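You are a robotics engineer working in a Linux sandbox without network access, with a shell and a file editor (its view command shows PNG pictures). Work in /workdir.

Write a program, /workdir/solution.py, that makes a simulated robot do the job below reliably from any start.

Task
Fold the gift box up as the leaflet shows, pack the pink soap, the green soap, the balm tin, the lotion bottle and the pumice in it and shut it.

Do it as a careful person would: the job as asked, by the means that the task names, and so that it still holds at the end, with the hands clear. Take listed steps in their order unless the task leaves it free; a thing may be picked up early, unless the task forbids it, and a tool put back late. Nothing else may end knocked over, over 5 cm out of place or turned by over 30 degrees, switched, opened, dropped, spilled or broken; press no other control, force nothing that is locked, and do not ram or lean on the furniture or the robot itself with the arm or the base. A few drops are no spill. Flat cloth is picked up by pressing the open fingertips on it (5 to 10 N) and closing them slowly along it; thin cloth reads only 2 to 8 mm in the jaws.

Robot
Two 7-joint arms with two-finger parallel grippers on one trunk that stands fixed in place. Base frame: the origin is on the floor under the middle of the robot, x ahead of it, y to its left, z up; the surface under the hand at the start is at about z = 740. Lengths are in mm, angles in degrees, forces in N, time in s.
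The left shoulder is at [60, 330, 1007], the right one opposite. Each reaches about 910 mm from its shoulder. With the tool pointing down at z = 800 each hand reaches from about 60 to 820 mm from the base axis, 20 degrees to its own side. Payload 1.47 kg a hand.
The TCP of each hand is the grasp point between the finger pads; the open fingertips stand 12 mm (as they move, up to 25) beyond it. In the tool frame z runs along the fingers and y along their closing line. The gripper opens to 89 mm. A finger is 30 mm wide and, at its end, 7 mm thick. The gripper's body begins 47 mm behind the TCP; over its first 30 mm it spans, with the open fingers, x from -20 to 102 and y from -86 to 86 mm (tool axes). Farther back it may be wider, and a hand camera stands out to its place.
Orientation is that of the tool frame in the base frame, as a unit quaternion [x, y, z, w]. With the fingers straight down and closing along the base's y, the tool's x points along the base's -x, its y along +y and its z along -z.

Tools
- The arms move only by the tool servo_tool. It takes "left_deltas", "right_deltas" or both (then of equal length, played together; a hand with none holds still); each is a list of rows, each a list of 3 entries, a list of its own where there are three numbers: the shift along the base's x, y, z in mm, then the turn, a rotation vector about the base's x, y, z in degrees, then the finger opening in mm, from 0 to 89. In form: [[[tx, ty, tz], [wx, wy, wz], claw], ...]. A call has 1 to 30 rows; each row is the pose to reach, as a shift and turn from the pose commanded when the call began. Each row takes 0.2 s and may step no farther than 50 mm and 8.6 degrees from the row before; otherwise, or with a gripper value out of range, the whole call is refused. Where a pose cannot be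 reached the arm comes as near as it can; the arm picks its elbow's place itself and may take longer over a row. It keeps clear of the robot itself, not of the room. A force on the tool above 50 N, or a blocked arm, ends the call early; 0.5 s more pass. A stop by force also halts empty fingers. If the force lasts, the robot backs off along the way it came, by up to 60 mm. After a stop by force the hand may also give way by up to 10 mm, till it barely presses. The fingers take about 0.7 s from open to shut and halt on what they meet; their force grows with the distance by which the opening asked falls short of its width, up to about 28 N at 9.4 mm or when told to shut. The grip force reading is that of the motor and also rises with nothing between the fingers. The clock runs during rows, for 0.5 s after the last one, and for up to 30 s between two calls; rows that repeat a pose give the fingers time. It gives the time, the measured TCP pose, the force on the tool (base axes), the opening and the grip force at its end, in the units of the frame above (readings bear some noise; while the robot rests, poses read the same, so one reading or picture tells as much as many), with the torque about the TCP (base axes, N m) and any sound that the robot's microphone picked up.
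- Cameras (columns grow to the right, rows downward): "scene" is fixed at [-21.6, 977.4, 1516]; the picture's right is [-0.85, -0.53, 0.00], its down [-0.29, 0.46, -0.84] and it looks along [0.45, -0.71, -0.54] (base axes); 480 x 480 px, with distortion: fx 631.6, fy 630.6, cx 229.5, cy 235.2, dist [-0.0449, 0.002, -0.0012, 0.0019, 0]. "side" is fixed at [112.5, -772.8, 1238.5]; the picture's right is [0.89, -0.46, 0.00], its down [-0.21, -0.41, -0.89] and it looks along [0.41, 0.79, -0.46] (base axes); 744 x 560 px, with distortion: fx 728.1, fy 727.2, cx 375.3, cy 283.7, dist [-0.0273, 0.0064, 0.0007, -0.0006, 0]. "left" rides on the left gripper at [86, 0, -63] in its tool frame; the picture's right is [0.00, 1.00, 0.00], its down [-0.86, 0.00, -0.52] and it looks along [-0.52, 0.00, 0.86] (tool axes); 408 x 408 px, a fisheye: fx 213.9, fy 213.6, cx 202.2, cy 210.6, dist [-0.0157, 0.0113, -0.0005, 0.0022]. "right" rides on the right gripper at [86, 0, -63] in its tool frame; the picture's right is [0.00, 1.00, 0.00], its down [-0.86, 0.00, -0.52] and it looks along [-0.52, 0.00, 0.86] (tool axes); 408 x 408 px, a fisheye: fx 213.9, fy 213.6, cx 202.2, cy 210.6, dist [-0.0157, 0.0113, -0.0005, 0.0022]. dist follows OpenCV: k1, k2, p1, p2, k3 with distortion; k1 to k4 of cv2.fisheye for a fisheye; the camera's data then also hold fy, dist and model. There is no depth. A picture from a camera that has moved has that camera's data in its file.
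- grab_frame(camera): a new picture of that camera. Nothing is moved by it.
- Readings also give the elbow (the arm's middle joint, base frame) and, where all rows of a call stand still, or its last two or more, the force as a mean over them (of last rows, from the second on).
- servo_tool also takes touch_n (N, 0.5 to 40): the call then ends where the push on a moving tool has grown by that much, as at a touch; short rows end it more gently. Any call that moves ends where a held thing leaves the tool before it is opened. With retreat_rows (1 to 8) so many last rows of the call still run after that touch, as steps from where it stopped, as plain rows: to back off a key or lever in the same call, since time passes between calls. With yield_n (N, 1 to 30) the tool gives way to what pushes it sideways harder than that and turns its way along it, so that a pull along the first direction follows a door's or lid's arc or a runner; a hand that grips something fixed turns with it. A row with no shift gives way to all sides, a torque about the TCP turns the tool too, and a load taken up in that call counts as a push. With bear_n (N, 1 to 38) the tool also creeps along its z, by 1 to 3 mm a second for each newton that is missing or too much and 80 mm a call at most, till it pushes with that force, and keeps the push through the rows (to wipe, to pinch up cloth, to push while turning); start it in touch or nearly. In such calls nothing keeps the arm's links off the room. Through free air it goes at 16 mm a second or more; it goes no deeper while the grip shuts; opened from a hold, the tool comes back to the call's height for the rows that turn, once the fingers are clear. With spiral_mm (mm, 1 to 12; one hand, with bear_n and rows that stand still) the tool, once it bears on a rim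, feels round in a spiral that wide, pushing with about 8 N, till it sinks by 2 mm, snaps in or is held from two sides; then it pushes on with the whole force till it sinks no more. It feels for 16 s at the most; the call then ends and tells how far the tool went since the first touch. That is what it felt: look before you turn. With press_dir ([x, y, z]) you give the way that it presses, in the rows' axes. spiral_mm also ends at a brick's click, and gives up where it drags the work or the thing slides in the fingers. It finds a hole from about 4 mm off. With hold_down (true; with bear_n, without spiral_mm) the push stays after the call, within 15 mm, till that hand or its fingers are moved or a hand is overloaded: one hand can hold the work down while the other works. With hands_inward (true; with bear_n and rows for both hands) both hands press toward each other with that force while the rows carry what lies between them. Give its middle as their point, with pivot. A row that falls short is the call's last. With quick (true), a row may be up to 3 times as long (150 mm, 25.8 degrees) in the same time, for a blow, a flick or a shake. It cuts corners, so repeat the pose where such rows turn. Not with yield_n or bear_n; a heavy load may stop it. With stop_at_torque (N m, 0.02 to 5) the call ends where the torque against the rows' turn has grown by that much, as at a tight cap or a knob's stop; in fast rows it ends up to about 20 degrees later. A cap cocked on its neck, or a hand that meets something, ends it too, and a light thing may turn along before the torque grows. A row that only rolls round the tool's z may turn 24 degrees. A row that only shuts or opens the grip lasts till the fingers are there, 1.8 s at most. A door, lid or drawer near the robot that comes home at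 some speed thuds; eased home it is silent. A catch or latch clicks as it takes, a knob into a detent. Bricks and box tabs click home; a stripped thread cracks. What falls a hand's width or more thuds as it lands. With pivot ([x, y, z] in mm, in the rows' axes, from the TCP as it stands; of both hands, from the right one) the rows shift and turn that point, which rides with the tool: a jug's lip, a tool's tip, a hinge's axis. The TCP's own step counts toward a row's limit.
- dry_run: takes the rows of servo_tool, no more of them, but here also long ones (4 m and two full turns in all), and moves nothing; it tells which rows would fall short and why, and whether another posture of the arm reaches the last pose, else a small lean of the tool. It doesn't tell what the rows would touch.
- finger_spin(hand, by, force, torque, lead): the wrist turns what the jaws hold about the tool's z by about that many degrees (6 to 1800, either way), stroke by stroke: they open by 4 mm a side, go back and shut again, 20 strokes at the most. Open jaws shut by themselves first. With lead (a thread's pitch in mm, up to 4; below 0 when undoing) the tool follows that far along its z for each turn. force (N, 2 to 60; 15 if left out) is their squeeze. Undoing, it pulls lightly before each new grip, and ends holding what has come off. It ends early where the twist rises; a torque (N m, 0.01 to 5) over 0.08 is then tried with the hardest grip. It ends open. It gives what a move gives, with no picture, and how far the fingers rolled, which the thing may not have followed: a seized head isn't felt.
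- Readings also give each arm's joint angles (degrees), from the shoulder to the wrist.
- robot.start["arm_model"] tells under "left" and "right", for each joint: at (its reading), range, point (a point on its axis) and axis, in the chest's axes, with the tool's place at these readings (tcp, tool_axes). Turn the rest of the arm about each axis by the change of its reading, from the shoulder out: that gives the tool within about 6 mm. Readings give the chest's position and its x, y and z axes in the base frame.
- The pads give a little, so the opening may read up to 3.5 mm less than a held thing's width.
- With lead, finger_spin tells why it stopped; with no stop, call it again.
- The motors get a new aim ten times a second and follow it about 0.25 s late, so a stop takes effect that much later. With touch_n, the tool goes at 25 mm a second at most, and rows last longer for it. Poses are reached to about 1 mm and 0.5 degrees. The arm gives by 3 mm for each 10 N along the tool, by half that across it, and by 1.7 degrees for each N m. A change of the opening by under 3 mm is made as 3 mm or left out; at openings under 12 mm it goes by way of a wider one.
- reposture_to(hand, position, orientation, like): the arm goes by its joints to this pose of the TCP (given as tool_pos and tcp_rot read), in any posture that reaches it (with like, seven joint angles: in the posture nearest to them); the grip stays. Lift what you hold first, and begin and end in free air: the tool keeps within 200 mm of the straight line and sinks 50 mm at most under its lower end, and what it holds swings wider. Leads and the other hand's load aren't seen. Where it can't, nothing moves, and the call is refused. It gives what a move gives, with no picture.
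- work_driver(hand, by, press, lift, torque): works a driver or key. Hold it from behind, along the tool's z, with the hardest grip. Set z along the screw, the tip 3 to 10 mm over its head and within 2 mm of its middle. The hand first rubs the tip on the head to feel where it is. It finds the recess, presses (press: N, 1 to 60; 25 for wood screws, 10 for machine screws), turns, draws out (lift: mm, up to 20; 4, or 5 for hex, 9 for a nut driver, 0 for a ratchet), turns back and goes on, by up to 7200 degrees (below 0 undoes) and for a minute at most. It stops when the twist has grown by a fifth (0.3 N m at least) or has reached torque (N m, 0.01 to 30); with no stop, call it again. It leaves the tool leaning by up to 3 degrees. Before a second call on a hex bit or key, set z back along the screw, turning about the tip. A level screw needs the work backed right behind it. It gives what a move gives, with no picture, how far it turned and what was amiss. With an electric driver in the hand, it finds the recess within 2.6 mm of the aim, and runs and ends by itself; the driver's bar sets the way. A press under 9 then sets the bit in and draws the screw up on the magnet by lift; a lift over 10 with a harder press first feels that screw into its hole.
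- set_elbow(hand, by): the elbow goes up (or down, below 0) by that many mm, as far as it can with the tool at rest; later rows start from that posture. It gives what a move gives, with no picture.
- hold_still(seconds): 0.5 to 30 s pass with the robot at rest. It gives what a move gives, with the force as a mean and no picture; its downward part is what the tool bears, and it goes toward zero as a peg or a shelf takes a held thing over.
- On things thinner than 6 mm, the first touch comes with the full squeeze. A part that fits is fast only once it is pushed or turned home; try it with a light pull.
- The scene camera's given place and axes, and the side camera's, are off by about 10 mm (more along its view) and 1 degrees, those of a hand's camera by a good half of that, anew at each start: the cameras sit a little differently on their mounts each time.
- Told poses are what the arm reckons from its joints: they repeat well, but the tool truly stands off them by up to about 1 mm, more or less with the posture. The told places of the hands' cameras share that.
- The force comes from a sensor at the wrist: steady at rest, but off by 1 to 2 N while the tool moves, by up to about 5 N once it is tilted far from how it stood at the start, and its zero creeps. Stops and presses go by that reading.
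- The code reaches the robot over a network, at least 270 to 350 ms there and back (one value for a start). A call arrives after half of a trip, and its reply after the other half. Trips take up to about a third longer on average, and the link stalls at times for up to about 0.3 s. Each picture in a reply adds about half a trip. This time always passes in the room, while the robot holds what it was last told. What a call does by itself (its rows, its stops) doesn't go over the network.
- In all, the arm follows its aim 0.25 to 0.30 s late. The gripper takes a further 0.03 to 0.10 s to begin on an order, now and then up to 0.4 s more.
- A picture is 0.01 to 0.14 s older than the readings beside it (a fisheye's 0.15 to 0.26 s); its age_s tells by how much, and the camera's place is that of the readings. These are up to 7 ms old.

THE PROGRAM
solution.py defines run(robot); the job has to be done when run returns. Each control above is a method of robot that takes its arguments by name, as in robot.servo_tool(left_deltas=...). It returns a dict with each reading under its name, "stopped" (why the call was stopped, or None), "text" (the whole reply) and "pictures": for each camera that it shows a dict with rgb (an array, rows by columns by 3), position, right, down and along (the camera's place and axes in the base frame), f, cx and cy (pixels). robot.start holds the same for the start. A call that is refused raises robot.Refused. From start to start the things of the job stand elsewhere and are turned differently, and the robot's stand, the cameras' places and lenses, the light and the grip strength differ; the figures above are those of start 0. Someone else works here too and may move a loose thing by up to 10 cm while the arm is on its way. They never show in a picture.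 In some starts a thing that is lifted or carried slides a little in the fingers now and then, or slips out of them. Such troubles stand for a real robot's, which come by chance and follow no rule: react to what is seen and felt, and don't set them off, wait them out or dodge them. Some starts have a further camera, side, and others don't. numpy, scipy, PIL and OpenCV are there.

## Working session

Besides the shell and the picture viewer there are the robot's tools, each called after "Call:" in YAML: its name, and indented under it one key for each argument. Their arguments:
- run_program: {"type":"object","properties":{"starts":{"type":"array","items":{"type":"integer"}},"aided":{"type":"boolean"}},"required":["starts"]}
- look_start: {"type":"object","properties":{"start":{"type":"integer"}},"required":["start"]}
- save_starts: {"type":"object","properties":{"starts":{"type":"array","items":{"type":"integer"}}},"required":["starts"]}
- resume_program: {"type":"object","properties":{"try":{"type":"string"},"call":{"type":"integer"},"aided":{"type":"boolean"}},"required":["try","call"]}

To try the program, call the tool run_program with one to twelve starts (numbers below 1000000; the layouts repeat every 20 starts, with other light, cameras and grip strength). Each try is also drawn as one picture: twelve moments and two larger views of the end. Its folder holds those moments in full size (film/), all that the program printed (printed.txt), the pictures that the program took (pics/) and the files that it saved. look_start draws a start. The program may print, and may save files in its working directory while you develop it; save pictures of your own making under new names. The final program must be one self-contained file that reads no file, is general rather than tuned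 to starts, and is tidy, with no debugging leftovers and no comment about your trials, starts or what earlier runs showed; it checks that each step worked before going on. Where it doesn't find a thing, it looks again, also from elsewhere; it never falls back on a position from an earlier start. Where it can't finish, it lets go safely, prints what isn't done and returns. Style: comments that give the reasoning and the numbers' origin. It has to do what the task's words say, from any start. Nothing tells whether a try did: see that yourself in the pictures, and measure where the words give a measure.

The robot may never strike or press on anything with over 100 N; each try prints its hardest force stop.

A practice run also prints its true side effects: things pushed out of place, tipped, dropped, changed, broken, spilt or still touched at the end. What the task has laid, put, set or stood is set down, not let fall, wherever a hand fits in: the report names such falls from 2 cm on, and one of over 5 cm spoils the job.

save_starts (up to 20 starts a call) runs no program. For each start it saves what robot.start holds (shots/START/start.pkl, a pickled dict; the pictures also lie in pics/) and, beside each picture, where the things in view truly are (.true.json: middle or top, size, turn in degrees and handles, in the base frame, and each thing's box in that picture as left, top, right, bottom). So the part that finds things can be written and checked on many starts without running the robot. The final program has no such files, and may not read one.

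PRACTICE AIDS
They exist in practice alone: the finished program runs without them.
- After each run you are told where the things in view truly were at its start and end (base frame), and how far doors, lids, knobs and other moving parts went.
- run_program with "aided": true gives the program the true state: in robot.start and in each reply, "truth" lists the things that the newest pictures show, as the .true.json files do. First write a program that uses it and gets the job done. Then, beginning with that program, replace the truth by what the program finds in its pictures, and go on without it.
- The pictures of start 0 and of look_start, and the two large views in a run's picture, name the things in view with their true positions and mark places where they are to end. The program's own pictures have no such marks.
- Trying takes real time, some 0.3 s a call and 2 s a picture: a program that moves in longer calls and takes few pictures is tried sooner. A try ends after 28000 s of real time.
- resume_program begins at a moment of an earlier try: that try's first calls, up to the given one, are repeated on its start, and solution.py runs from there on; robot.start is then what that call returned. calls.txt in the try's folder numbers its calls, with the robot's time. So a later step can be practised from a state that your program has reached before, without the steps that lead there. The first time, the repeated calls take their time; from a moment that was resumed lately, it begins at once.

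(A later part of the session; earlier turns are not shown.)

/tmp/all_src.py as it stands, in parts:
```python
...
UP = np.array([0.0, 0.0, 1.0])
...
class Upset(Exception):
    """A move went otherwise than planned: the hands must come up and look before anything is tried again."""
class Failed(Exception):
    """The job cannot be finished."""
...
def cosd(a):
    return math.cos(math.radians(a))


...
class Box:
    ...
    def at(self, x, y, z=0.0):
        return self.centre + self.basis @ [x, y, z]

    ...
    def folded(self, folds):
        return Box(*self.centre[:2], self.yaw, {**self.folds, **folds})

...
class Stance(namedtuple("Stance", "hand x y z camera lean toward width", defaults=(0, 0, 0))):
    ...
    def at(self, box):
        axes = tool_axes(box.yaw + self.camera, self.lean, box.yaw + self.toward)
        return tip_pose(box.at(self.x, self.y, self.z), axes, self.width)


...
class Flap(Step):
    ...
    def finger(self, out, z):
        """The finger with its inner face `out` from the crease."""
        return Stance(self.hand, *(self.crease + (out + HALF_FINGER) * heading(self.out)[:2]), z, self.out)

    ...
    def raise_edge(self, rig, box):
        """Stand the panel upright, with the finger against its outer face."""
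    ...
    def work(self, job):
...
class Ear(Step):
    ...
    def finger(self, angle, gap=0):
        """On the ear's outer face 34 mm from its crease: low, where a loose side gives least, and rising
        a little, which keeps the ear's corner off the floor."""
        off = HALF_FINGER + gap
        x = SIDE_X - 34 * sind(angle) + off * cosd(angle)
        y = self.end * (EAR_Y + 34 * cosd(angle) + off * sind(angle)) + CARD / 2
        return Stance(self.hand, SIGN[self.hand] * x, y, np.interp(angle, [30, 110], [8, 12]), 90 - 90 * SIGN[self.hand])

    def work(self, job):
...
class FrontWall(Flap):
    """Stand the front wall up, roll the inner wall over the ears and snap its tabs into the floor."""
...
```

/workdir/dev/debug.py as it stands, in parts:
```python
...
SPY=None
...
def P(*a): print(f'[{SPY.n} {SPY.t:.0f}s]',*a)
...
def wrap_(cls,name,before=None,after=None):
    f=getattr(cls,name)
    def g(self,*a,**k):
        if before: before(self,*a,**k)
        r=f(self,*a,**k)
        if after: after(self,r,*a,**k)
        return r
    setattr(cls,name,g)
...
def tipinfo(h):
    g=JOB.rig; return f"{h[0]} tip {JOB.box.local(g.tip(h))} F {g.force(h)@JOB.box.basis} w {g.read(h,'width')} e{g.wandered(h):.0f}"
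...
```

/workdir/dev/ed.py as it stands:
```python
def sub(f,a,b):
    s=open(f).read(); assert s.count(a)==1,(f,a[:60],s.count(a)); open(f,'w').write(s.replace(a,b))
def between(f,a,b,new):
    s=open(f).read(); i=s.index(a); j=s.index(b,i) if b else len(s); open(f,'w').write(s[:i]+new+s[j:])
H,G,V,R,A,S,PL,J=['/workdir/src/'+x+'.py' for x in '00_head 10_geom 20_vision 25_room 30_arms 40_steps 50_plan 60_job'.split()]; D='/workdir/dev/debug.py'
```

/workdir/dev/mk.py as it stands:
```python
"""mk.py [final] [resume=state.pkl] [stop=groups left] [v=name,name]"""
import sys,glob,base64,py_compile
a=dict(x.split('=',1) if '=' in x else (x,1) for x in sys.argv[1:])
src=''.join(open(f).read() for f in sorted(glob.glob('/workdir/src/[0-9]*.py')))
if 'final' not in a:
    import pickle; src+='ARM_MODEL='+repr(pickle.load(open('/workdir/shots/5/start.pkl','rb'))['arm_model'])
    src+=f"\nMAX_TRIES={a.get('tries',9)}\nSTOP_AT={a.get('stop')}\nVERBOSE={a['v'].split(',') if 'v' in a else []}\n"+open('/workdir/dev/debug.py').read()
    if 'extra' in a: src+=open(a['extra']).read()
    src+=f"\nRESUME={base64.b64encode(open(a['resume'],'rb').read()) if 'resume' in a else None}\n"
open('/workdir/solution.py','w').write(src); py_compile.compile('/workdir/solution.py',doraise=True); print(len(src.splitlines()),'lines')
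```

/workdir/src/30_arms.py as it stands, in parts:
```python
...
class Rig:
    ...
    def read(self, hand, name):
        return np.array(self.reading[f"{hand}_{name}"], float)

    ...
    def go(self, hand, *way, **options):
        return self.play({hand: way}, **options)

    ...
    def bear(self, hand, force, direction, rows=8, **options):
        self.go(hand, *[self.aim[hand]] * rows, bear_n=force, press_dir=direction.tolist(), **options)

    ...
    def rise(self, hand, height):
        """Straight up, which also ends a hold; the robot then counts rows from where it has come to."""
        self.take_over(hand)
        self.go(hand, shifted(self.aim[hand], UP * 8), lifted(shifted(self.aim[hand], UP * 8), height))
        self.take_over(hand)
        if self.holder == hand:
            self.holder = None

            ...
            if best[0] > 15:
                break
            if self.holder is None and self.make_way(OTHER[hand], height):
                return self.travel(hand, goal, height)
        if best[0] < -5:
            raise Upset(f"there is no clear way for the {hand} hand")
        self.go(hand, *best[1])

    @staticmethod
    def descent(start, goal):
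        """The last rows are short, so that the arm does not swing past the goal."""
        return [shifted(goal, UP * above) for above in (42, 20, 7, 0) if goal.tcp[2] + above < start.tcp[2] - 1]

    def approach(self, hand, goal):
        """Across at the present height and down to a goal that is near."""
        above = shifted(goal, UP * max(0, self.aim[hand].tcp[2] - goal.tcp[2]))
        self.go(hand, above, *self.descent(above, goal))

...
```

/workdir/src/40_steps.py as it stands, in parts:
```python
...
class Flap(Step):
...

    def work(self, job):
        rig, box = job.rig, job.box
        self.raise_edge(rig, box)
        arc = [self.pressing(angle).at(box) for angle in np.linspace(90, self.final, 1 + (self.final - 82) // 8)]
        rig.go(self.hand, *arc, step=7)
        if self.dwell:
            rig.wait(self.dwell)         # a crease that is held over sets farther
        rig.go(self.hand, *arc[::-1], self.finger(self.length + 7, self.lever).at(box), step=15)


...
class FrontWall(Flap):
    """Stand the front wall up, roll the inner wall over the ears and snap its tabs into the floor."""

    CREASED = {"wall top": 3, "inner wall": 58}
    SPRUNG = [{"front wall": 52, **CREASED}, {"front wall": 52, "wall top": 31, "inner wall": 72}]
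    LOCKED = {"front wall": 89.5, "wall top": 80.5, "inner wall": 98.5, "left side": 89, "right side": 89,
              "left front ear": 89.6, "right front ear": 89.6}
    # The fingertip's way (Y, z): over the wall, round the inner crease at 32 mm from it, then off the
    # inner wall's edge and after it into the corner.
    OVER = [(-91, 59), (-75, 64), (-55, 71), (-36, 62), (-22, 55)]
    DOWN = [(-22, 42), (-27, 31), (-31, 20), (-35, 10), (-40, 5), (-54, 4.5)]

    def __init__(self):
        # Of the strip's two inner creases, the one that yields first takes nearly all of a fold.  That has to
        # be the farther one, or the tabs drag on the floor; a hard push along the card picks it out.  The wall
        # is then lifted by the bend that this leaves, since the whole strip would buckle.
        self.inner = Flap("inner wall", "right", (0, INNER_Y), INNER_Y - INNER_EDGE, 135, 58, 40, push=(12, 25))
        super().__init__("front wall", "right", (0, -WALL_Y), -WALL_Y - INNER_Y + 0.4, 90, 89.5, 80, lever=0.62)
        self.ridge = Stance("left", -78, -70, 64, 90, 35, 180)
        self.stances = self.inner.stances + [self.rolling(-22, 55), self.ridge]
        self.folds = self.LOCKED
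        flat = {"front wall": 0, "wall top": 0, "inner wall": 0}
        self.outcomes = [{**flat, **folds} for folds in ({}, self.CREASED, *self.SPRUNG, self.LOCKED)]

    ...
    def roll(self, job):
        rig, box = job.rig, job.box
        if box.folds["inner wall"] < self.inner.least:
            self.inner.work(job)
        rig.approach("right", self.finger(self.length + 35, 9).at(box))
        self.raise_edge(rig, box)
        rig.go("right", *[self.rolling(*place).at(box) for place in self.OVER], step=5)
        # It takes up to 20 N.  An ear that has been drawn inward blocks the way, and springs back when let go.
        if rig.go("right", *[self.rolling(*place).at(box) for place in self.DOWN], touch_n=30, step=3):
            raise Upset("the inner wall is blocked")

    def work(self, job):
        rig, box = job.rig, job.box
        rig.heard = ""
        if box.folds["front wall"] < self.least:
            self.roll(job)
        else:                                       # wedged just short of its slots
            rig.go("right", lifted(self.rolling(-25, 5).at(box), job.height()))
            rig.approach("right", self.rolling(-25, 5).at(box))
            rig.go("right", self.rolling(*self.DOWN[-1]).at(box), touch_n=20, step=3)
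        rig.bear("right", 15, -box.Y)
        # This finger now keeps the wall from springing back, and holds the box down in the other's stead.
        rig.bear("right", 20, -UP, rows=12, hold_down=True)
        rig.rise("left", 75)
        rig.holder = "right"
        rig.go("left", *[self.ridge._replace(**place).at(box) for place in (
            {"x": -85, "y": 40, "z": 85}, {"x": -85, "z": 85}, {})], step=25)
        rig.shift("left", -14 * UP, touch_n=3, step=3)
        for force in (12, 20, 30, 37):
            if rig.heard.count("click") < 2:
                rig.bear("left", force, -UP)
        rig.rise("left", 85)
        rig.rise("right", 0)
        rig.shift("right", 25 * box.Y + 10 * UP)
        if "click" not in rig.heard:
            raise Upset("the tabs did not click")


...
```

```bash
cd /workdir; cat src/20_vision.py | sed -n '/^def agreement/,$p'; cat > /tmp/e.py <<'E'
exec(open('/workdir/dev/ed.py').read())
between(S,'''    CREASED = {''','''    LOCKED =''','''    CREASED = {"wall top": 3, "inner wall": 58}
''')
between(S,'''    # The fingertip's way (Y, z)''','''    DOWN =''','''    # The fingertip's way (Y, z): over the wall, round the inner crease at 32 mm from it, then off the
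    # inner wall's edge and after it into the corner.  Each go bends the strip more, which lowers the way
    # over it: the heights are for bends of 62 and 107 degrees.
    OVER = [(-91, 59, 57), (-75, 64, 57), (-55, 71, 57), (-36, 62, 51), (-22, 55, 46)]
''')
between(S,'''        flat = {"front wall": 0''','''    @staticmethod
    def rolling''','''        self.outcomes = [dict.fromkeys(("front wall", "wall top", "inner wall"), 0), self.LOCKED] + [
            {"front wall": wall, "wall top": top, "inner wall": 57 + 0.4 * top}
            for wall in range(0, 66, 13) for top in (4, 20, 36)]

''')
between(S,'''        if box.folds["inner wall"] < self.inner.least:''','''    def work(self, job):
        rig, box = job.rig, job.box
        rig.heard''','''        if box.folds["inner wall"] < self.inner.least:
            self.inner.work(job)
            box = box.folded(self.CREASED)
        rig.approach("right", self.finger(self.length + 35, 9).at(box))
        self.raise_edge(rig, box)
        bend = box.folds["wall top"] + box.folds["inner wall"]
        rig.go("right", *[self.rolling(y, np.interp(bend, (62, 107), z)).at(box) for y, *z in self.OVER], step=5)
        # It takes up to 20 N.  An ear that has been drawn inward blocks the way, and springs back when let go.
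        if rig.go("right", *[self.rolling(*place).at(box) for place in self.DOWN], touch_n=30, step=3):
            raise Upset("the inner wall is blocked")

''')
sub(S,'''        rig.bear("right", 20, -UP, rows=12, hold_down=True)
        rig.rise("left", 75)
''','''        # The other eases off first: were the box to shift by a millimetre, the tabs would miss their slots.
        rig.bear("right", 30, -UP, rows=12, hold_down=True)
        rig.bear("left", 2, -UP, yield_n=1)
        rig.rise("left", 75)
''')
E
python3 /tmp/e.py; cat > dev/x4.py <<'E'
FINAL=155
def pr(t):
    f=lambda k:SPY.T.get(k,{}).get('now',0); a,b,c=f('front wall'),f('wall top'),f('inner wall')
    P(t,a,b,c,'tab',round(-74.1-47.7*cosd(a)-7.4*cosd(a+b)-49.8*cosd(a+b+c),1),'sides',f('left side'),f('right side'),f('left front ear'),f('right front ear'),tipinfo('right'),'|',tipinfo('left'))
def roll(self,job):
    rig,box=job.rig,job.box
    if box.folds["inner wall"] < self.inner.least:
        self.inner.final=FINAL; self.inner.work(job); pr('creased')
        box=box.folded({k:SPY.T[k]['now'] for k in ('wall top','inner wall')})
    rig.approach("right", self.finger(self.length + 35, 9).at(box))
    self.raise_edge(rig, box); pr('raised')
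    bend = box.folds["wall top"] + box.folds["inner wall"]
    for y,*z in self.OVER: rig.go("right",self.rolling(y, np.interp(bend, (62, 107), z)).at(box),step=5); pr('over')
    for p in self.DOWN:
        if rig.go("right", self.rolling(*p).at(box), touch_n=30, step=3): raise Failed('blocked')
        pr('down')
FrontWall.roll=roll
wrap_(Rig,'bear',after=lambda g,r,h,f,*a,**k:pr(f'bear {h} {f}'))
wrap_(Rig,'rise',after=lambda g,r,h,*a,**k:pr(f'rise {h}'))
E
python3 dev/mk.py resume=runs/056_start18/state_168.pkl extra=dev/x4.py stop=5 tries=1
```

```text
def agreement(views, box):
    """How many rim samples lie on the card's edge, and how many of them are in view."""
    hits = due = 0
    for view in views:
        edges, expected = find_edges(view, box, 4)
        hits += (abs(edge_errors(view, box, edges)) < 2.5).sum()      # px; from near, a bare cut edge is that wide
        due += expected
    return hits, due


def likeliest(views, box, outcomes):
    """Of the ways in which the box may be folded, the one that covers the most card and the least table."""
    cards = []
    for view in views:
        card = cv2.blur(view.yellow, (3, 3)) > view.card_level()
        cards.append(np.where(card, 1, -1) * view.clear * (card | woody(view.tones())))

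    def score(folds):
        # A panel that stands within the others' silhouette tells nothing: then it is taken to be as expected.
        doubt = 1.5 * sum(abs(angle - box.folds[name]) for name, angle in folds.items())
        return sum((view.silhouette(box.folded(folds)) * card).sum() for view, card in zip(views, cards)) - doubt

    return box.folded(max(outcomes, key=score))


1730 lines
```

Call:
resume_program:
  try: "056_start18"
  call: 168
  aided: true

```text
start 18: the program ran to its end; ended at 467 s after 53 calls; force stops 0; side effects: none; picture: runs/058_start18/film.png
truly, at the start (base frame, mm): gift box middle [435.0, 225.0, 741.0], turned -37.0 degrees; pink soap middle [509.0, -49.0, 759.0], turned -161.0 degrees; gift box inside top [436.0, 227.0, 743.0], turned -37.0 degrees; green soap middle [421.0, -164.0, 759.0], turned -161.0 degrees; balm tin middle [394.0, -84.0, 758.0], turned -161.0 degrees; lotion bottle middle [530.0, -127.0, 759.0], turned -161.0 degrees; pumice middle [551.0, -204.0, 759.0], turned -161.0 degrees; gift box fittings board middle [472.0, -157.0, 744.0], turned -161.0 degrees; gift box front wall middle [376.0, 147.0, 741.0], turned to -0.0 degrees (shut 90.0, open 0.0); gift box wall top middle [360.0, 125.0, 741.0], turned to -0.0 degrees (shut 90.0, open 0.0); gift box right front ear middle [472.0, 73.0, 741.0], turned to -0.0 degrees (shut 90.0, open 0.0); gift box right side middle [532.0, 153.0, 741.0], turned to 0.0 degrees (shut 90.0, open 0.0); gift box inner wall middle [344.0, 103.0, 741.0], turned to -0.0 degrees (shut 90.0, open 0.0); gift box back wall middle [494.0, 304.0, 741.0], turned to -0.0 degrees (shut 90.0, open 0.0); gift box left front ear middle [279.0, 217.0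, 741.0], turned to -0.0 degrees (shut 90.0, open 0.0); gift box left side middle [338.0, 297.0, 741.0], turned to 0.0 degrees (shut 90.0, open 0.0)
truly, at the end (base frame, mm): gift box middle [467.0, 201.0, 741.0], turned -87.0 degrees; pink soap middle [509.0, -49.0, 759.0], turned -161.0 degrees; gift box inside top [469.0, 201.0, 743.0], turned -87.0 degrees; green soap middle [421.0, -164.0, 759.0], turned -161.0 degrees; balm tin middle [394.0, -84.0, 758.0], turned -161.0 degrees; lotion bottle middle [530.0, -127.0, 759.0], turned -161.0 degrees; pumice middle [551.0, -204.0, 759.0], turned -161.0 degrees; gift box inner wall middle [372.0, 195.0, 803.0], turned to 73.9 degrees (shut 90.0, open 0.0); gift box left back ear middle [538.0, 278.0, 769.0], turned to 82.1 degrees (shut 90.0, open 0.0); gift box right back ear middle [545.0, 131.0, 769.0], turned to 83.5 degrees (shut 90.0, open 0.0); gift box wall top middle [361.0, 195.0, 781.0], turned to 1.0 degrees (shut 90.0, open 0.0); gift box right front ear middle [396.0, 125.0, 770.0], turned to 80.7 degrees (shut 90.0, open 0.0); gift box left side middle [462.0, 300.0, 765.0], turned to 81.8 degrees (shut 90.0, open 0.0); gift box back wall middle [565.0, 206.0, 742.0], turned to 0.0 degrees (shut 90.0, open 0.0); gift box right side middle [473.0, 101.0, 765.0], turned to 81.4 degrees (shut 90.0, open 0.0); gift box front wall middle [378.0, 196.0, 760.0], turned to 50.3 degrees (shut 90.0, open 0.0)
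truly, parts that move: gift box front wall turns from 90 (shut) to 0 (open) degrees: -0 at the start, -0.1 to 90 on the way, 50.3 at the end; gift box wall top turns from 90 (shut) to 0 (open) degrees: -0 at the start, -0 to 13.2 on the way, 1 at the end; gift box right front ear turns from 90 (shut) to 0 (open) degrees: -0 at the start, -4.1 to 155.5 on the way, 80.7 at the end; gift box right side turns from 90 (shut) to 0 (open) degrees: 0 at the start, 0 to 136.5 on the way, 81.4 at the end; gift box inner wall turns from 90 (shut) to 0 (open) degrees: -0 at the start, -0 to 141.1 on the way, 73.9 at the end; gift box back wall turns from 90 (shut) to 0 (open) degrees: -0 at the start, -0.4 to 0.3 on the way, 0 at the end; gift box left front ear turns from 90 (shut) to 0 (open) degrees: -0 at the start, -5.6 to 160.4 on the way, 83.6 at the end; gift box left side turns from 90 (shut) to 0 (open) degrees: 0 at the start, 0 to 137.2 on the way, 81.8 at the end
[219] not done: front wall, flap, left wing, left back ear, right wing, righ
```

```bash
cd /workdir; cat runs/058*/log.txt | sed -e 's/ w 0.0 e[0-9]*//g' | cut -c1-200
```

```text
[168 370s] == group ['front wall']
[168 370s]   spare 14
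[168 370s]   carry_out
[169 373s]   jump left 30 off 118
[174 384s] bear left 28 0.1 0 0 tab -179.0 sides 81.7 81.4 83.4 80.7 r tip [122.9  28.4 170.1] F [ 0.4  0.7 -0.9] | l tip [ 0.4 48.5  9.6] F [-0.3 -1.6 29.5]
[174 384s]   hold l tip [ 0.4 48.5  9.6] F [-0.3 -1.6 29.5]
[178 395s]   see1 135/135 box [469.1 201. ] -84.5 err [-3.1 -0.6] 0.5 ls=86/82 lfe=82/83 lbe=81/82 rs=84/81 rfe=81/81 rbe=87/84
[178 395s]   step front wall right
[178 395s]   step inner wall right
[194 422s] creased 1.1 1.4 73.3 tab -141.4 sides 81.7 81.3 83.3 80.6 r tip [   0.2 -197.6   33.9] F [-0.1  0.8 -0.9] | l tip [ 2.  52.7  9.5] F [-0.4  5.9 27.8]
[208 443s] raised 84.2 2.2 73.6 tab -32.6 sides 80.5 81.3 88.3 88.2 r tip [  0.4 -90.2  34.6] F [ 0.5 -1.9  0.9] | l tip [ 1.9 52.8  9.4] F [-0.4  5.9 27.9]
[209 445s] over 82.7 2.0 73.3 tab -34.7 sides 80.5 81.3 88.0 87.8 r tip [ 25.1 -90.9  57.8] F [ 0.1 -1.3  0.3] | l tip [ 1.9 52.8  9.5] F [-0.5  6.1 27.3]
[210 447s] over 80.8 2.8 84.1 tab -33.9 sides 80.4 81.3 87.6 87.3 r tip [ 25.1 -74.5  62. ] F [ 0.2 -0.6  0.9] | l tip [ 1.9 52.7  9.4] F [-0.5  5.8 27.9]
[211 449s] over 62.2 3.3 95.8 tab -52.2 sides 80.4 81.3 83.6 82.2 r tip [ 25.  -54.9  66.9] F [-0.   0.6  0.1] | l tip [ 1.9 52.7  9.4] F [-0.5  5.6 28.3]
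[212 451s] over 69.8 3.8 100.1 tab -43.2 sides 80.1 79.1 83.6 94.9 r tip [ 25.3 -35.3  60.1] F [ 1.6 -0.1  2.9] | l tip [ 2.  52.6  9.4] F [-0.6  5.7 28. ]
[213 452s] over 81.1 4.0 99.8 tab -32.5 sides 82.0 82.4 83.6 108.9 r tip [ 24.4 -22.2  54.1] F [ 1.4 -0.1  3.3] | l tip [ 1.9 52.6  9.4] F [-0.6  5.7 27.9]
[214 454s] down 87.2 4.0 100.5 tab -27.5 sides 85.0 86.5 83.6 117.4 r tip [ 24.6 -16.7  49.8] F [1.3 4.1 9.9] | l tip [ 1.9 52.4  9.4] F [-0.5  5.6 27.9]
[215 456s] down 85.1 5.9 113.9 tab -32.9 sides 85.1 92.0 83.6 103.8 r tip [ 24.4 -21.2  40.5] F [ 2.9  2.9 12.6] | l tip [ 2.  52.5  9.4] F [-0.6  5.5 27.9]
[216 458s] down 86.3 5.9 114.7 tab -32.5 sides 84.8 92.1 83.6 103.7 r tip [ 24.3 -20.7  39.3] F [ 6.8  5.5 25.7] | l tip [ 1.9 52.4  9.4] F [-0.7  5.6 27.6]
[217 459s] down 88.1 5.9 115.8 tab -32.0 sides 84.1 92.1 83.6 103.6 r tip [ 24.5 -20.2  37.6] F [ 9.5  7.3 35.8] | l tip [ 1.8 52.3  9.4] F [-0.8  5.6 27.4]
[218 461s] down 90.0 5.5 117.6 tab -31.7 sides 84.0 92.1 83.6 103.4 r tip [ 24.3 -19.6  35.8] F [ 8.3 12.7 37.1] | l tip [ 1.8 52.2  9.4] F [-1.1  5.1 28.1]
not done: front wall, flap, left wing, left back ear, right wing, right back ear, back wall, packing, lid (blocked)
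[219 463s]   at upset l tip [ 2.5 47.5  9.7] F [-0.  -0.5 28.8] | r tip [ 23.6 -24.6  34.5] F [-0.7  0.6  1.6]
[220 465s] rise right 50.9 7.6 118.6 tab -58.3 sides 81.8 81.4 83.6 80.8 r tip [ 24.7 -25.3 199.2] F [ 0.5  0.4 -1.3] | l tip [ 2.5 47.6  9.7] F [-0.3 -1.1 29.5]
[221 467s] rise left 50.3 1.0 73.9 tab -80.5 sides 81.8 81.4 83.6 80.7 r tip [ 24.  -24.4 199.2] F [-0.   0.6 -0.8] | l tip [ -0.2  40.8 185.8] F [-0.3 -0.3 -0.4]
[221 467s] end
```

```bash
cd /workdir; for r in runs/05[236]_start*; do echo -n "$r "; grep -m1 -B1 "step front wall" $r/log.txt | head -1 | grep -o "\(ls\|rs\|lfe\|rfe\)=[0-9]*/[0-9]*" | tr '\n' ' '; grep -c "blocked" $r/log.txt; done; grep -B8 -A3 "caught on" runs/053_start17/log.txt | cut -c1-200; grep -A14 "step left side" runs/053_start17/log.txt | sed -n '1,40p' | cut -c1-150
```

```text
runs/052_start10 ls=83/82 lfe=82/83 rs=86/83 rfe=80/80 0
runs/052_start12 ls=85/83 lfe=82/83 rs=84/81 rfe=87/84 0
runs/052_start5 ls=85/84 lfe=82/82 rs=86/82 rfe=82/86 0
runs/052_start7 ls=83/82 lfe=81/81 rs=84/82 rfe=80/82 0
runs/053_start11 ls=85/84 lfe=81/81 rs=85/82 rfe=80/82 0
runs/053_start13 0
runs/053_start14 ls=86/84 lfe=83/82 rs=83/80 rfe=81/82 0
runs/053_start15 ls=83/83 lfe=87/82 rs=85/82 rfe=80/82 0
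runs/053_start16 ls=83/82 lfe=81/83 rs=86/82 rfe=81/82 1
runs/053_start17 ls=85/84 lfe=81/80 rs=87/82 rfe=82/83 0
runs/053_start8 0
runs/053_start9 0
runs/056_start18 ls=86/82 lfe=82/83 rs=84/81 rfe=81/81 2
runs/056_start19 ls=84/82 lfe=87/82 rs=87/82 rfe=82/84 0
runs/056_start20 ls=83/82 lfe=82/83 rs=85/82 rfe=81/82 0
runs/056_start22 ls=84/82 lfe=81/81 rs=86/82 rfe=81/82 0
runs/056_start28 ls=81/83 lfe=82/82 rs=86/83 rfe=82/83 0
runs/056_start29 ls=85/83 lfe=82/83 rs=86/83 rfe=81/81 0
runs/056_start30 ls=80/81 lfe=87/84 rs=87/83 rfe=81/82 0
runs/056_start33 ls=83/83 lfe=82/82 rs=87/84 rfe=81/81 0
[85 182s]        r tip [166.9   0.4  34.8] F [0.1 0.4 0.1] w 0.0  rs=82 ls=84
[86 185s]        r tip [ 141.8 -103.6  114.1] F [0.1 0.3 0.2] w 0.0  rs=82 ls=84
[87 186s]        r tip [ 141.9 -103.2  114.4] F [-0.2  0.5 -0.1] w 0.0  rs=82 ls=84
[88 186s]   see1 201/201 box [428.6  85.5] -61.9 err [0.3 1.7] 0.1 ls=86/84 rs=83/82
[88 186s]   step right front ear right
[89 188s]        r tip [ 141.4 -103.5    7.4] F [ 0.1  0.3 -0.2] w 0.0  rs=82 ls=84
[90 192s]        r tip [  89.9 -106.6    8.8] F [-1.1 -1.4  3.4] w 0.0 ['touch_n'] rs=90 ls=84 rfe=39
[91 193s]        r tip [  89.8 -112.1    8.4] F [0.4 1.  1.2] w 0.0  rs=91 ls=84 rfe=34
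trying again: the right front ear caught on something
[91 193s]   at upset l tip [-28.5  -1.9   8.1] F [-2.8 -0.6 28.4] w 0.0 | r tip [  89.8 -112.1    8.4] F [0.4 1.  1.2] w 0.0
[99 203s]   jump left 0 off 117
[100 206s]   see2 522/522 box [425.3  85. ] -61.8 err [ 1.  -0.2] 0.2 ls=86/84 rs=88/82 rfe=16/22
[39 82s]   step left side left
[40 85s]        l tip [-166.5    0.5    9.4] F [0.1 0.  0. ] w 0.0  
[41 87s]        l tip [-166.7    0.5    0.8] F [0.4 0.  0.1] w 0.0 ['touch_n'] 
[42 89s]        l tip [-161.3   -0.4    0.8] F [-14.7   1.7   8.6] w 0.0  
[43 90s]        l tip [-161.    -0.8    2.2] F [-10.7   2.2  -0.9] w 0.0  ls=2
[44 92s]        l tip [-160.5   -1.4    6. ] F [-11.2   1.9  -1.2] w 0.0  ls=6
[45 93s]        l tip [-159.    -1.5   12. ] F [-13.4   0.9  -1.3] w 0.0  ls=13
[46 94s]        l tip [-154.4   -1.4   22.3] F [-16.   -0.9   3. ] w 0.0  ls=26
[47 96s]        l tip [-146.2   -1.3   34.4] F [-15.1  -2.7   8.4] w 0.0  ls=44
[48 98s]        l tip [-132.7   -1.    44.4] F [-9.5 -5.6 11. ] w 0.0  ls=64
[49 99s]        l tip [-112.8   -0.4   35.4] F [-3.4 -0.4  1.6] w 0.0 ['touch_n'] ls=90
[50 102s]        l tip [-86.8  -0.1  24.2] F [-8.7 -2.3  9.2] w 0.0  ls=140 lbe=-9 lfe=-9
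[52 116s]        l tip [-166.5   -0.5   34.5] F [ 0.4  0.  -0.2] w 0.0  ls=84
[60 126s]   see2 495/496 box [427.8  82.7] -61.9 err [1.5 0.1] 0.1 ls=87/84
[60 126s] == group ['right side', 'right front ear', 'right back ear', 'right side']
--
[168 359s]   step left side left
[169 362s]        l tip [-136.2   -1.     7.4] F [-0.  -0.9  0. ] w 0.0  rs=82 rbe=83 ls=80 rfe=83 lbe=80 lfe=80
[170 364s]        l tip [-115.5   -0.6    7.8] F [-0.9  0.1 -0.3] w 0.0 ['touch_n'] rs=82 rbe=83 ls=92 rfe=83 lbe=80 lfe=80
[171 366s]        l tip [-135.3   -0.2    6.7] F [-0.2 -0.9 -0.2] w 0.0  rs=82 rbe=83 ls=85 rfe=83 lbe=80 lfe=80
[179 376s]   jump right 0 off 77
[180 378s]   see2 532/533 box [473.3 158.3] -75.1 err [0.7 0.1] -0.1 ls=85/84 lfe=81/80 lbe=80/80 rs=89/82 rfe=82/83 rbe=82/83
[180 378s] == group ['front wall']
[180 378s]   spare 21
[180 378s]   carry_out
[181 381s]   jump left 30 off 104
[186 392s]   hold l tip [ 0.2 47.8  9.1] F [ 0.7 -1.7 26.9] w 0.0
[190 402s]   see1 138/138 box [474.4 157.5] -75.5 err [1.5 0. ] -0.5 ls=85/84 lfe=81/80 lbe=80/80 rs=87/82 rfe=82/83 rbe=82/83
[190 402s]   step front wall right
[190 402s]   step inner wall right
[191 405s]        r tip [  -0.3 -199.3    8.7] F [-0.1  0.5  0. ] w 0.0  rs=82 rbe=83 ls=84 rfe=83 lbe=80 lfe=80
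```

```bash
cd /workdir; f() { sed -e 's/ w 0.0//g' | cut -c1-230; }; echo == 28; grep -B7 -A22 "trying again" runs/056_start28/log.txt | f; echo == 19; grep -B6 -A14 "trying again: stopped" runs/056_start19/log.txt | f;  echo == 33; grep -B5 -A8 "trying again" runs/056_start33/log.txt | f
```

```text
== 28
[385 844s]        r tip [475.2  50.5  54.8] F [-0.2 -0.3  0.2] w 62.0 e1  rbe=92 bw=42 lbe=92 lw=46 rw=52 fl=99
[386 845s]        r tip [475.2  50.5  55.2] F [-0.3 -0.2  0.3] w 62.0 e1  rbe=92 bw=42 lbe=92 lw=46 rw=52 fl=99
[388 849s]        r tip [474.5  50.8  12.4] F [-0.2  0.   0.4] w 62.0 e14 ['touch_n'] rbe=92 bw=42 lbe=92 lw=46 rw=52 fl=99
[389 850s]        r tip [474.5  50.9  10.4] F [-0.4  0.   0.6] w 38.0 e14  rbe=92 bw=42 lbe=92 lw=46 rw=52 fl=99
[389 850s]    grip 28 r tip [474.5  50.9  10.4] F [-0.4  0.   0.6] w 38.0 e14
[390 852s]        r tip [475.5  50.9  45.5] F [-0.3  0.  -0.2] w 38.0 e2  rbe=92 bw=42 lbe=92 lw=46 rw=52 fl=99
   ~[391] stopped in row 18 (right hand): the held thing left the tool; the commanded pose is now the measured one []
trying again: stopped in row 18 (right hand): the held thing left the tool; the commanded pose is now the measured one
[391 856s]   at upset l tip [-121.9   51.5  199.8] F [-0.4  0.1  0.3] e1 | r tip [171.4 -26.8  56.4] F [ 0.1 -0.3  0. ] w 28.0 e1
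[392 857s]        r tip [172.  -26.8  56.8] F [-0.1 -0.2  0.2] w 44.0 e1  rbe=92 bw=42 lbe=92 lw=46 rw=52 fl=99
[392 857s]    grip 44 r tip [172.  -26.8  56.8] F [-0.1 -0.2  0.2] w 44.0 e1
[393 859s]        r tip [172.  -26.7  70.2] F [-0.1 -0.1  0.1] w 44.0 e1  rbe=92 bw=42 lbe=92 lw=46 rw=52 fl=99
[394 861s]        r tip [ 19.2  29.8 139.6] F [-0.4 -0.2  0.4] w 88.4 e5  rbe=92 bw=42 lbe=92 lw=46 rw=52 fl=99
[395 862s]        r tip [ 20.   29.8 139.6] F [-0.5  0.   0.1] w 88.4 e6  rbe=92 bw=42 lbe=92 lw=46 rw=52 fl=99
[396 862s]   see1 146/155 box [355.7 182.1] -85.6 err [-3.2 -1.1] -0.6 bw=40/42 fl=102/99 lbe=96/92 lw=47/46 rbe=96/92 rw=52/52
[396 862s]    inside {} {}
[397 867s]        r tip [241.  -32.2 189.9] F [0.  0.  0.1] w 88.4 e8  rbe=92 bw=42 lbe=92 lw=46 rw=52 fl=99
[398 868s]        r tip [240.6 -31.9 190. ] F [-0.1 -0.1  0.2] w 88.4 e7  rbe=92 bw=42 lbe=92 lw=46 rw=52 fl=99
[400 870s]        r tip [283.1 -19.2 189. ] F [ 0.1 -0.1  0.2] w 88.4 e14  rbe=92 bw=42 lbe=92 lw=46 rw=52 fl=99
[401 871s]        r tip [283.8 -18.4 189.3] F [-0.  -0.2  0.3] w 88.4 e15  rbe=92 bw=42 lbe=92 lw=46 rw=52 fl=99
[402 871s]    found pink soap score 0.97 base 9.0 [358.1 -30.4] 166 [357. -31. 759.] 166.0
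[403 876s]        r tip [212.1 -14.   53.1] F [-0.  -0.1  0.3] w 61.6 e5  rbe=92 bw=42 lbe=92 lw=46 rw=52 fl=99
[404 878s]        r tip [211.9 -13.8  53.5] F [-0.2  0.   0.3] w 61.6 e5  rbe=92 bw=42 lbe=92 lw=46 rw=52 fl=99
[406 881s]        r tip [211.7 -14.1  11.2] F [ 0.2 -0.1  0.3] w 61.6 e14 ['touch_n'] rbe=92 bw=42 lbe=92 lw=46 rw=52 fl=99
[407 882s]        r tip [211.6 -14.    9.2] F [0.  0.1 0.5] w 38.0 e14  rbe=92 bw=42 lbe=92 lw=46 rw=52 fl=99
[407 882s]    grip 28 r tip [211.6 -14.    9.2] F [0.  0.1 0.5] w 38.0 e14
[408 884s]        r tip [211.9 -14.7  44.8] F [ 0.2 -0.  -0.3] w 38.0 e8  rbe=92 bw=42 lbe=92 lw=46 rw=52 fl=99
[409 888s]        r tip [-55.2 -26.4  71.3] F [ 0.1 -0.  -0.4] w 38.0 e6  rbe=92 bw=42 lbe=92 lw=46 rw=52 fl=99
[411 895s]        r tip [-55.6 -26.    5.3] F [ 0.1 -0.1 -0.1] w 38.0 e9 ['touch_n'] rbe=92 bw=41 lbe=92 lw=46 rw=52 fl=99
[412 896s]        r tip [-55.6 -25.9   6.1] F [0.1 0.2 0.6] w 44.0 e9  rbe=92 bw=41 lbe=92 lw=46 rw=52 fl=99
== 19
[418 881s]        r tip [311.5 126.1  53.4] F [-0.6  0.2  0.8] w 61.4 e16  rbe=93 bw=41 rw=52 lbe=94 lw=46 fl=100
[420 884s]        r tip [311.8 126.5  10.8] F [-0.6  0.3  0.9] w 61.4 e25 ['touch_n'] rbe=93 bw=41 rw=52 lbe=94 lw=46 fl=100
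[421 886s]        r tip [311.3 126.5   9.2] F [-0.9  0.5  1.8] w 38.1 e25  rbe=93 bw=41 rw=52 lbe=94 lw=46 fl=100
[421 886s]    grip 28 r tip [311.3 126.5   9.2] F [-0.9  0.5  1.8] w 38.1 e25
[422 887s]        r tip [311.1 126.2  44.8] F [-0.6  0.1  0.5] w 38.1 e17  rbe=93 bw=41 rw=52 lbe=94 lw=46 fl=100
   ~[423] stopped in row 6 (right hand): the held thing left the tool; the commanded pose is now the measured one []
trying again: stopped in row 6 (right hand): the held thing left the tool; the commanded pose is now the measured one
[423 889s]   at upset l tip [-340.3  -20.5  230.1] F [ 0.2 -0.4  0.1] e22 | r tip [225.   32.1  44. ] F [-0.6  0.2  1.1] w 27.5 e6
[424 890s]        r tip [225.   32.2  44.7] F [-0.5  0.6  0.7] w 43.5 e6  rbe=93 bw=41 rw=52 lbe=94 lw=46 fl=100
[424 890s]    grip 44 r tip [225.   32.2  44.7] F [-0.5  0.6  0.7] w 43.5 e6
[425 892s]        r tip [224.9  32.   70.2] F [-0.8  0.2  0.8] w 43.5 e3  rbe=93 bw=41 rw=52 lbe=94 lw=46 fl=100
[426 895s]        r tip [ 21.5  30.4 140.8] F [-0.6  0.4  0.9] w 89.0 e4  rbe=93 bw=41 rw=52 lbe=94 lw=46 fl=100
[427 897s]        r tip [ 20.2  29.6 140. ] F [-0.5  0.4  1. ] w 89.0 e4  rbe=93 bw=41 rw=52 lbe=94 lw=46 fl=100
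[428 897s]   see1 127/154 box [366.  179.2] -96.0 err [ 1.9 -0.8] 0.0 bw=41/41 fl=104/100 lbe=96/94 lw=45/46 rbe=97/93 rw=49/52
[428 897s]    inside {'pin': [-57.0, -24.0]} {'pin': ([-59.0, -23.0, 13.0], -90)}
[429 901s]        r tip [294.6  39.2 191.1] F [-0.5  1.2  1.1] w 89.0 e19  rbe=93 bw=41 rw=52 lbe=94 lw=46 fl=100
[430 902s]        r tip [294.6  39.2 191.1] F [-0.7  0.6  0.7] w 89.0 e19  rbe=93 bw=41 rw=52 lbe=94 lw=46 fl=100
[432 904s]        r tip [345.3  92.9 191.3] F [-0.3  0.3  0.6] w 89.0 e23  rbe=93 bw=41 rw=52 lbe=94 lw=46 fl=100
[433 905s]        r tip [345.   92.4 191.1] F [-0.4  0.4  0.6] w 89.0 e24  rbe=93 bw=41 rw=52 lbe=94 lw=46 fl=100
[434 905s]    found green soap score 0.97 base 9.0 [ 422.1 -101.9] 146 [ 423. -101.  759.] 145.0
[435 910s]        r tip [274.8  84.5  53.7] F [-0.6  0.7  1. ] w 61.4 e11  rbe=93 bw=41 rw=52 lbe=94 lw=46 fl=100
== 33
[388 829s]        r tip [278.8  12.9 189.8] F [ 0.3 -0.2  0.9] w 88.8 e12  bw=42 lbe=92 li=-2 rbe=91 lw=46 rw=52 fl=101
[389 830s]        r tip [278.7  13.1 189.8] F [ 0.1 -0.3  0.8] w 88.8 e11  bw=42 lbe=92 li=-2 rbe=91 lw=46 rw=52 fl=101
[390 830s]    found pink soap score 0.95 base 9.0 [374.2  -6. ] 60 [374.  -7. 759.] -120.0
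[391 835s]        r tip [210.6  19.8  54. ] F [ 0.4 -0.   0.9] w 61.6 e10  bw=42 lbe=92 li=-2 rbe=91 lw=46 rw=52 fl=101
[392 836s]        r tip [210.4  19.8  54.2] F [ 0.2 -0.   0.8] w 61.6 e10  bw=42 lbe=92 li=-2 rbe=91 lw=46 rw=52 fl=101
trying again: the pink soap is no longer where it was seen
[393 836s]   at upset l tip [-121.3   49.9  197.7] F [-0.1  0.6 -0.1] e1 | r tip [210.4  19.8  54.2] F [ 0.2 -0.   0.8] w 61.6 e10
[394 841s]        r tip [ 20.4  30.3 139.6] F [ 1.  -0.3  1.3] w 88.8 e10  bw=42 lbe=92 li=-2 rbe=91 lw=46 rw=52 fl=101
[395 842s]        r tip [ 20.3  30.3 139.7] F [0.5 0.1 1.2] w 88.8 e10  bw=42 lbe=92 li=-2 rbe=91 lw=46 rw=52 fl=101
[396 842s]   see1 154/156 box [338.1 201.9] -85.6 err [-2.9 -0.7] -0.6 bw=41/42 fl=105/101 lbe=96/92 lw=48/46 rbe=96/91 rw=52/52
[396 842s]    inside {} {}
[397 847s]        r tip [280.1  14.9 190.1] F [ 0.3 -0.1  1.2] w 88.8 e3  bw=42 lbe=92 li=-2 rbe=91 lw=46 rw=52 fl=101
[398 848s]        r tip [280.   14.8 190.1] F [ 0.2 -0.   0.8] w 88.8 e3  bw=42 lbe=92 li=-2 rbe=91 lw=46 rw=52 fl=101
[400 851s]        r tip [464.9   6.5 260.4] F [ 0.3 -0.1  1.2] w 88.8 e44  bw=42 lbe=92 li=-2 rbe=91 lw=46 rw=52 fl=101
```

```bash
cd /workdir; f() { sed -e 's/ w 0.0//g' | cut -c1-250; }; echo == 20; grep -B10 -A8 "trying again" runs/056_start20/log.txt | f; echo == 19; awk '/group \[.lid/{p=1} p' runs/056_start19/log.txt | f
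```

```text
== 20
[359 768s]   see2 544/545 box [396.2 155.5] -84.8 err [-0.7 -1.8] 0.2 fl=101/99 lbe=96/94 lw=46/46 rbe=96/92 rw=48/46
[359 768s] == group ['back wall']
[359 768s]   spare 12
[359 768s]   carry_out
[360 770s]   jump left 30 off 158
[365 782s]   hold l tip [-30.4  -9.    8. ] F [ 0.1  0.6 20.4] e92
[368 787s]   see1 242/246 box [398.5 154.3] -85.2 err [0.7 0.4] -0.2 fl=101/99 lbe=96/94 lw=46/46 rbe=96/92 rw=47/46
[368 787s]   step back wall right
[369 790s]        r tip [ 99.7 184.6  17.4] F [-0.3 -0.1  0.1] w 69.9 e6  lbe=94 lw=46 fl=99 rbe=92 rw=46
   ~[370] stopped in row 3 (left hand): the force on the tool passed its limit at 50 N (the readings are from after the stop); the commanded pose is now the mea []
trying again: stopped in row 3 (left hand): the force on the tool passed its limit at 50 N (the readings are from after the stop); the commanded pose is now the measured one
[370 792s]   at upset l tip [-32.  -11.7   8.4] F [-1.2 -0.6  3.3] e91 | r tip [ 89.2 184.1  18.9] F [-0.3  0.4  0.7] w 3.2 e6
[371 793s]        r tip [ 89.6 184.7  18.5] F [ 0.   0.3 -0.1] w 34.1 e7  lbe=94 lw=46 fl=99 rbe=92 rw=52
[371 793s]    grip 34 r tip [ 89.6 184.7  18.5] F [ 0.   0.3 -0.1] w 34.1 e7
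[379 805s]   jump left 0 off 125
[380 808s]   see2 547/549 box [396.6 158. ] -82.9 err [-0.1 -1.3] 0.1 fl=101/99 lbe=96/94 lw=46/46 rbe=96/92 rw=49/48
[380 808s]   spare 3
[380 808s]   carry_out
[381 811s]   jump left 30 off 158
== 19
[510 1061s] == group ['lid']
[510 1061s]   spare 20
[510 1061s]   carry_out
[510 1061s]   step lid right
[511 1064s]        l tip [-151.5  178.1  200.3] F [ 0.1 -0.6 -0.3] e1  rbe=90 bw=41 rw=52 lbe=94 lw=46 fl=100
[511 1064s]   jump left 30 off 117
[513 1069s]        l tip [-150.8  177.8  105.1] F [ 0.7  0.2 -0.3] e128  rbe=90 bw=41 rw=52 lbe=94 lw=46 fl=100
[514 1071s]        r tip [150.6 178.9 201.2] F [-0.5  1.   0.8] e40  rbe=90 bw=41 rw=52 lbe=94 lw=46 fl=100
[514 1071s]   jump right 30 off 144
[516 1076s]        r tip [150.8 177.5 105.1] F [-0.6  0.6  0.9] e113  rbe=90 bw=41 rw=52 lbe=94 lw=46 fl=100
[517 1078s]        l tip [-106.7  168.4  116.7] F [-3.9 -0.6  0.8] e116 | r tip [109.1 169.7 115.5] F [4.1 1.2 1. ] e108  rbe=90 bw=42 rw=94 lbe=94 lw=89 fl=100
[519 1085s]        l tip [-106.5   -2.7  116.2] F [-2.8  0.7  0. ] e168 | r tip [107.1  -3.2 115.8] F [3.3 1.7 2. ] e79  rbe=92 bw=42 rw=91 lbe=94 li=28 lw=95 fl=100
[520 1088s]        l tip [-105.8  -45.7   72.2] F [-1.8  1.1  0.6] e170 | r tip [106.5 -46.5  71.7] F [1.7 1.3 1.5] e69  rbe=93 bw=42 rw=92 lbe=94 li=53 lw=96 fl=100
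[521 1091s]        l tip [-138.6  -45.8   71.5] F [ 0.4 -0.1  0. ] e180 | r tip [140.3 -46.7  71.2] F [-0.4  0.8  0.8] e34  rbe=93 bw=42 rw=54 lbe=94 li=53 lw=55 fl=100
[527 1100s]   parked left
[527 1100s]   jump left 0 off 215
[531 1108s]   see2 608/640 box [341.2 183.5] -97.0 err [-0.4 -0.9] -0.0 bw=42/42 li=21/21 fl=104/100 lbe=97/94 lw=88/55 rbe=97/93 rw=88/54
trying again: the wings did not go in
[531 1108s]   at upset l tip [-338.    -2.2  230.3] F [0.6 0.1 0. ] e1 | r tip [124.   59.5 173.7] F [-0.4  1.   0.6] e2
[539 1118s]   see2 678/703 box [340.4 183.2] -97.2 err [-0.  -1.6] -0.2 bw=46/42 li=15/21 fl=104/100 lbe=97/94 lw=89/55 rbe=97/93 rw=88/54
[539 1118s]   spare -6
[542 1131s]    grip 0 l tip [-97.3  -0.2  22. ] F [-0.1 -0.3 -0.6] w 2.9 e7
[544 1137s]    grip 34 l tip [-95.6  12.5  22.4] F [ 0.4 -0.  -0.2] w 33.9 e7
[552 1147s]   see2 674/700 box [370.9 180.5] -85.8 err [-0.7 -2. ] 0.2 bw=44/42 li=17/21 fl=104/100 lbe=97/94 lw=88/55 rbe=97/93 rw=87/54
[552 1147s]   carry_out
[552 1147s]   step lid right
[553 1150s]        l tip [-151.5  147.4  222.9] F [ 0.6 -0.  -0.2] e5  rbe=93 bw=42 rw=54 lbe=94 li=21 lw=55 fl=100
[553 1150s]   jump left 30 off 131
[555 1156s]        l tip [-150.7  146.5  125.4] F [0.5 0.1 0.2] e97  rbe=93 bw=42 rw=54 lbe=94 li=21 lw=55 fl=100
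[556 1159s]        r tip [150.5 146.3 220.8] F [0.2 0.8 0.8] e74  rbe=93 bw=42 rw=54 lbe=94 li=21 lw=55 fl=100
[557 1162s]        r tip [151.3 147.  125.5] F [-0.   0.7  1.1] e88  rbe=93 bw=42 rw=54 lbe=94 li=21 lw=55 fl=100
[558 1164s]        l tip [-107.9  134.4  131.6] F [-4.  -0.   0.5] e85 | r tip [107.7 135.5 132.4] F [3.7 1.  1. ] e86  rbe=93 bw=42 rw=90 lbe=94 li=21 lw=94 fl=100
[560 1170s]        l tip [-106.6   -3.5  115.4] F [-3.3  0.1  1. ] e160 | r tip [107.4  -2.2 115.4] F [3.3 1.4 0.4] e64  rbe=93 bw=42 rw=93 lbe=94 li=40 lw=93 fl=100
[561 1174s]        l tip [-107.   -46.3   71.4] F [-2.8  0.4  1.3] e154 | r tip [106.5 -45.4  71.3] F [2.9 1.6 1.1] e65  rbe=93 bw=42 rw=94 lbe=94 li=62 lw=93 fl=100
[562 1176s]        l tip [-139.7  -47.    70.7] F [ 0.7 -0.2 -0.2] e171 | r tip [139.7 -46.1  71.1] F [0.2 1.1 1.1] e50  rbe=93 bw=42 rw=87 lbe=93 li=62 lw=87 fl=100
[571 1188s]   parked left
[571 1188s]   jump left 0 off 216
[572 1191s]   see2 440/441 box [353.  180.2] -85.6 err [-0.3 -0.9] 0.4 bw=90/91 li=62/62 fl=103/100 lbe=97/93 lw=88/87 rbe=97/93 rw=88/87
[583 1212s]   see2 511/512 box [352.4 180.2] -85.6 err [-0.3 -1.6] 0.4 bw=89/91 li=90/90 fl=103/98 lbe=97/93 lw=88/88 rbe=97/93 rw=88/88
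[583 1212s] end
```

```bash
cd /workdir; for r in runs/05[236]_start*; do echo -n "$r "; grep -A14 "step lid" $r/log.txt | grep "l tip.*| r tip" | grep -v upset | sed -e 's/.*l tip \[[^]]*\] F \[ *\([-0-9.]*\).*| r tip \[[^]]*\] F \[ *\([-0-9.]*\)[^]]*\]/\1 \2/' -e 's/ \(w\|e[0-9]*\|[lr]be=[0-9]*\|fl=[0-9]*\|bw=[0-9]*\)\b//g' -e 's/ 0.0 / /' | head -4 | tr '\n' '|'; echo; done; for r in runs/05[236]_start*; do grep -A5 "step back wall" $r/log.txt | grep "grip" | cut -c1-100; done
```

```text
runs/052_start10 -5.1 3.9  lw=86 rw=94|-4. 3.3  li=29 lw=93 rw=93|-3.5 2.1  li=56 lw=94 rw=94|-0.6 -0.6  li=56 lw=87 rw=86|
runs/052_start12 -4. 6.5  lw=87 rw=94|-3.3 5.  li=28 lw=95 rw=94|-3. 4.3  li=55 lw=96 rw=93|0.2 1.1  li=55 lw=87 rw=86|
runs/052_start5 -4.8 5.7  rw=92 lw=86|-5.2 4.9  rw=92 li=30 lw=95|-4.5 4.2  rw=91 li=59 lw=96|-0.4 0.5  rw=87 li=59 lw=86|
runs/052_start7 -3.6 4.4  lw=87 rw=91|-3. 3.4  li=27 lw=94 rw=90|-2.6 2.5  li=55 lw=94 rw=91|0.3 0.2  li=55 lw=87 rw=86|
runs/053_start11 -4. 5.3  rw=91 lw=88|-3.4 4.3  rw=90 li=28 lw=96|-2.5 3.2  rw=90 li=57 lw=96|0.6 0.7  rw=87 li=57 lw=86|
runs/053_start13 
runs/053_start14 -4.6 3.9  lw=90 rw=91|-4.4 2.9  li=28 lw=94 rw=93|-4. 2.8  li=56 lw=93 rw=94|-0.9 -0.3  li=56 lw=87 rw=86|
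runs/053_start15 -4.3 4.7  rw=94 lw=89|-3.8 2.8  rw=89 li=27 lw=96|-3.1 1.6  rw=90 li=55 lw=96|0.1 -0.7  rw=87 li=55 lw=86|
runs/053_start16 -4.5 5.  lw=88 rw=93|-4. 2.9  lw=98 li=28 rw=91|-3.2 2.3  lw=95 li=55 rw=92|-0.3 -0.3  lw=87 li=55 rw=86|
runs/053_start17 -3.8 4.3  lw=91 rw=90|-3.3 3.5  lw=93 li=30 rw=93|-2.8 2.9  lw=94 li=58 rw=93|0.2 0.  lw=87 li=58 rw=86|
runs/053_start8 
runs/053_start9 
runs/056_start18 -3.4 4.9  li=-1 lw=88 rw=92|-2.6 3.5  li=27 lw=97 rw=90|-1.7 2.2  li=53 lw=97 rw=89|0.6 0.1  li=53 lw=87 rw=86|
runs/056_start19 -3.9 4.1  rw=94 lw=89|-2.8 3.3  rw=91 li=28 lw=95|-1.8 1.7  rw=92 li=53 lw=96|0.4 -0.4  rw=54 li=53 lw=55|
runs/056_start20 -5.6 5.3  lw=88 rw=92|-4.6 3.5  li=30 lw=94 rw=93|-4.1 4.  li=59 lw=95 rw=94|-1.1 -0.2  li=59 lw=87 rw=87|
runs/056_start22 -5.6 5.  rw=93 lw=89|-4.5 3.4  rw=95 li=29 lw=95|-3.9 3.1  rw=94 li=58 lw=96|-0.9 0.2  rw=86 li=58 lw=87|
runs/056_start28 -4.6 4.7  lw=87 rw=94|-4.1 3.3  lw=94 li=28 rw=94|-3.3 2.6  lw=94 li=56 rw=94|-0.3 -0.2  lw=87 li=56 rw=86|
runs/056_start29 
runs/056_start30 -4.8 4.1  lw=86 rw=92|-4. 3.1  li=29 lw=95 rw=92|-3.5 2.1  li=58 lw=95 rw=92|-0.5 -0.9  li=58 lw=87 rw=86|
runs/056_start33 -4.2 5.5  li=-1 lw=89 rw=92|-3.8 4.1  li=28 lw=93 rw=94|-3.3 3.7  li=55 lw=93 rw=94|-0.2 0.8  li=55 lw=87 rw=86|
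[404 893s]    grip 0 r tip [ 90.8 184.2  16.9] F [-3.  -0.1  1.2] w 2.8
[417 887s]    grip 0 r tip [ 88.8 185.2  17.3] F [-1.7 -1.3  1.6] w 3.2
[385 837s]    grip 0 r tip [ 91.8 184.5  17.1] F [-1.8  1.2  1.9] w 3.2
[383 816s]    grip 0 r tip [ 91.7 185.3  16.6] F [-2.   1.8  1.7] w 2.9
[423 861s]    grip 0 r tip [ 89.  183.7  17.7] F [-2.1  0.4  1.6] w 3.2
[430 864s]    grip 0 r tip [ 90.7 185.3  17.4] F [-1.1  1.9  2.9] w 3.2
[442 915s]    grip 0 r tip [ 91.2 184.2  16.9] F [-3.6 -1.4  2.2] w 3.2
[462 940s]    grip 0 r tip [ 90.8 185.9  18.2] F [-0.6  2.6  3. ] w 3.0
[405 813s]    grip 0 r tip [ 90.1 184.   18.2] F [-2.   1.2  2.5] w 3.2
[416 886s]    grip 0 r tip [ 92.9 185.5  18.2] F [2.  3.5 0.3] w 2.9 e3
[376 781s]    grip 0 r tip [ 90.3 186.   17.5] F [-2.1  2.1  3.7] w 3.2 e5
[392 834s]    grip 0 r tip [ 90.7 184.2  17.7] F [-2.6 -0.9  1.4] w 3.2 e7
[355 748s]    grip 0 r tip [ 91.4 185.3  18.2] F [0.6 1.6 2.1] w 3.1 e5
[363 776s]    grip 0 r tip [ 91.9 185.   15.7] F [-1.2 -2.3  2.4] w 3.2 e7
[393 832s]    grip 0 r tip [ 90.5 183.7  16.7] F [-2.9 -0.3  0.9] w 3.1 e6
[369 778s]    grip 0 r tip [ 90.4 183.7  17.6] F [-2.4 -0.8  2.5] w 3.2 e5
```

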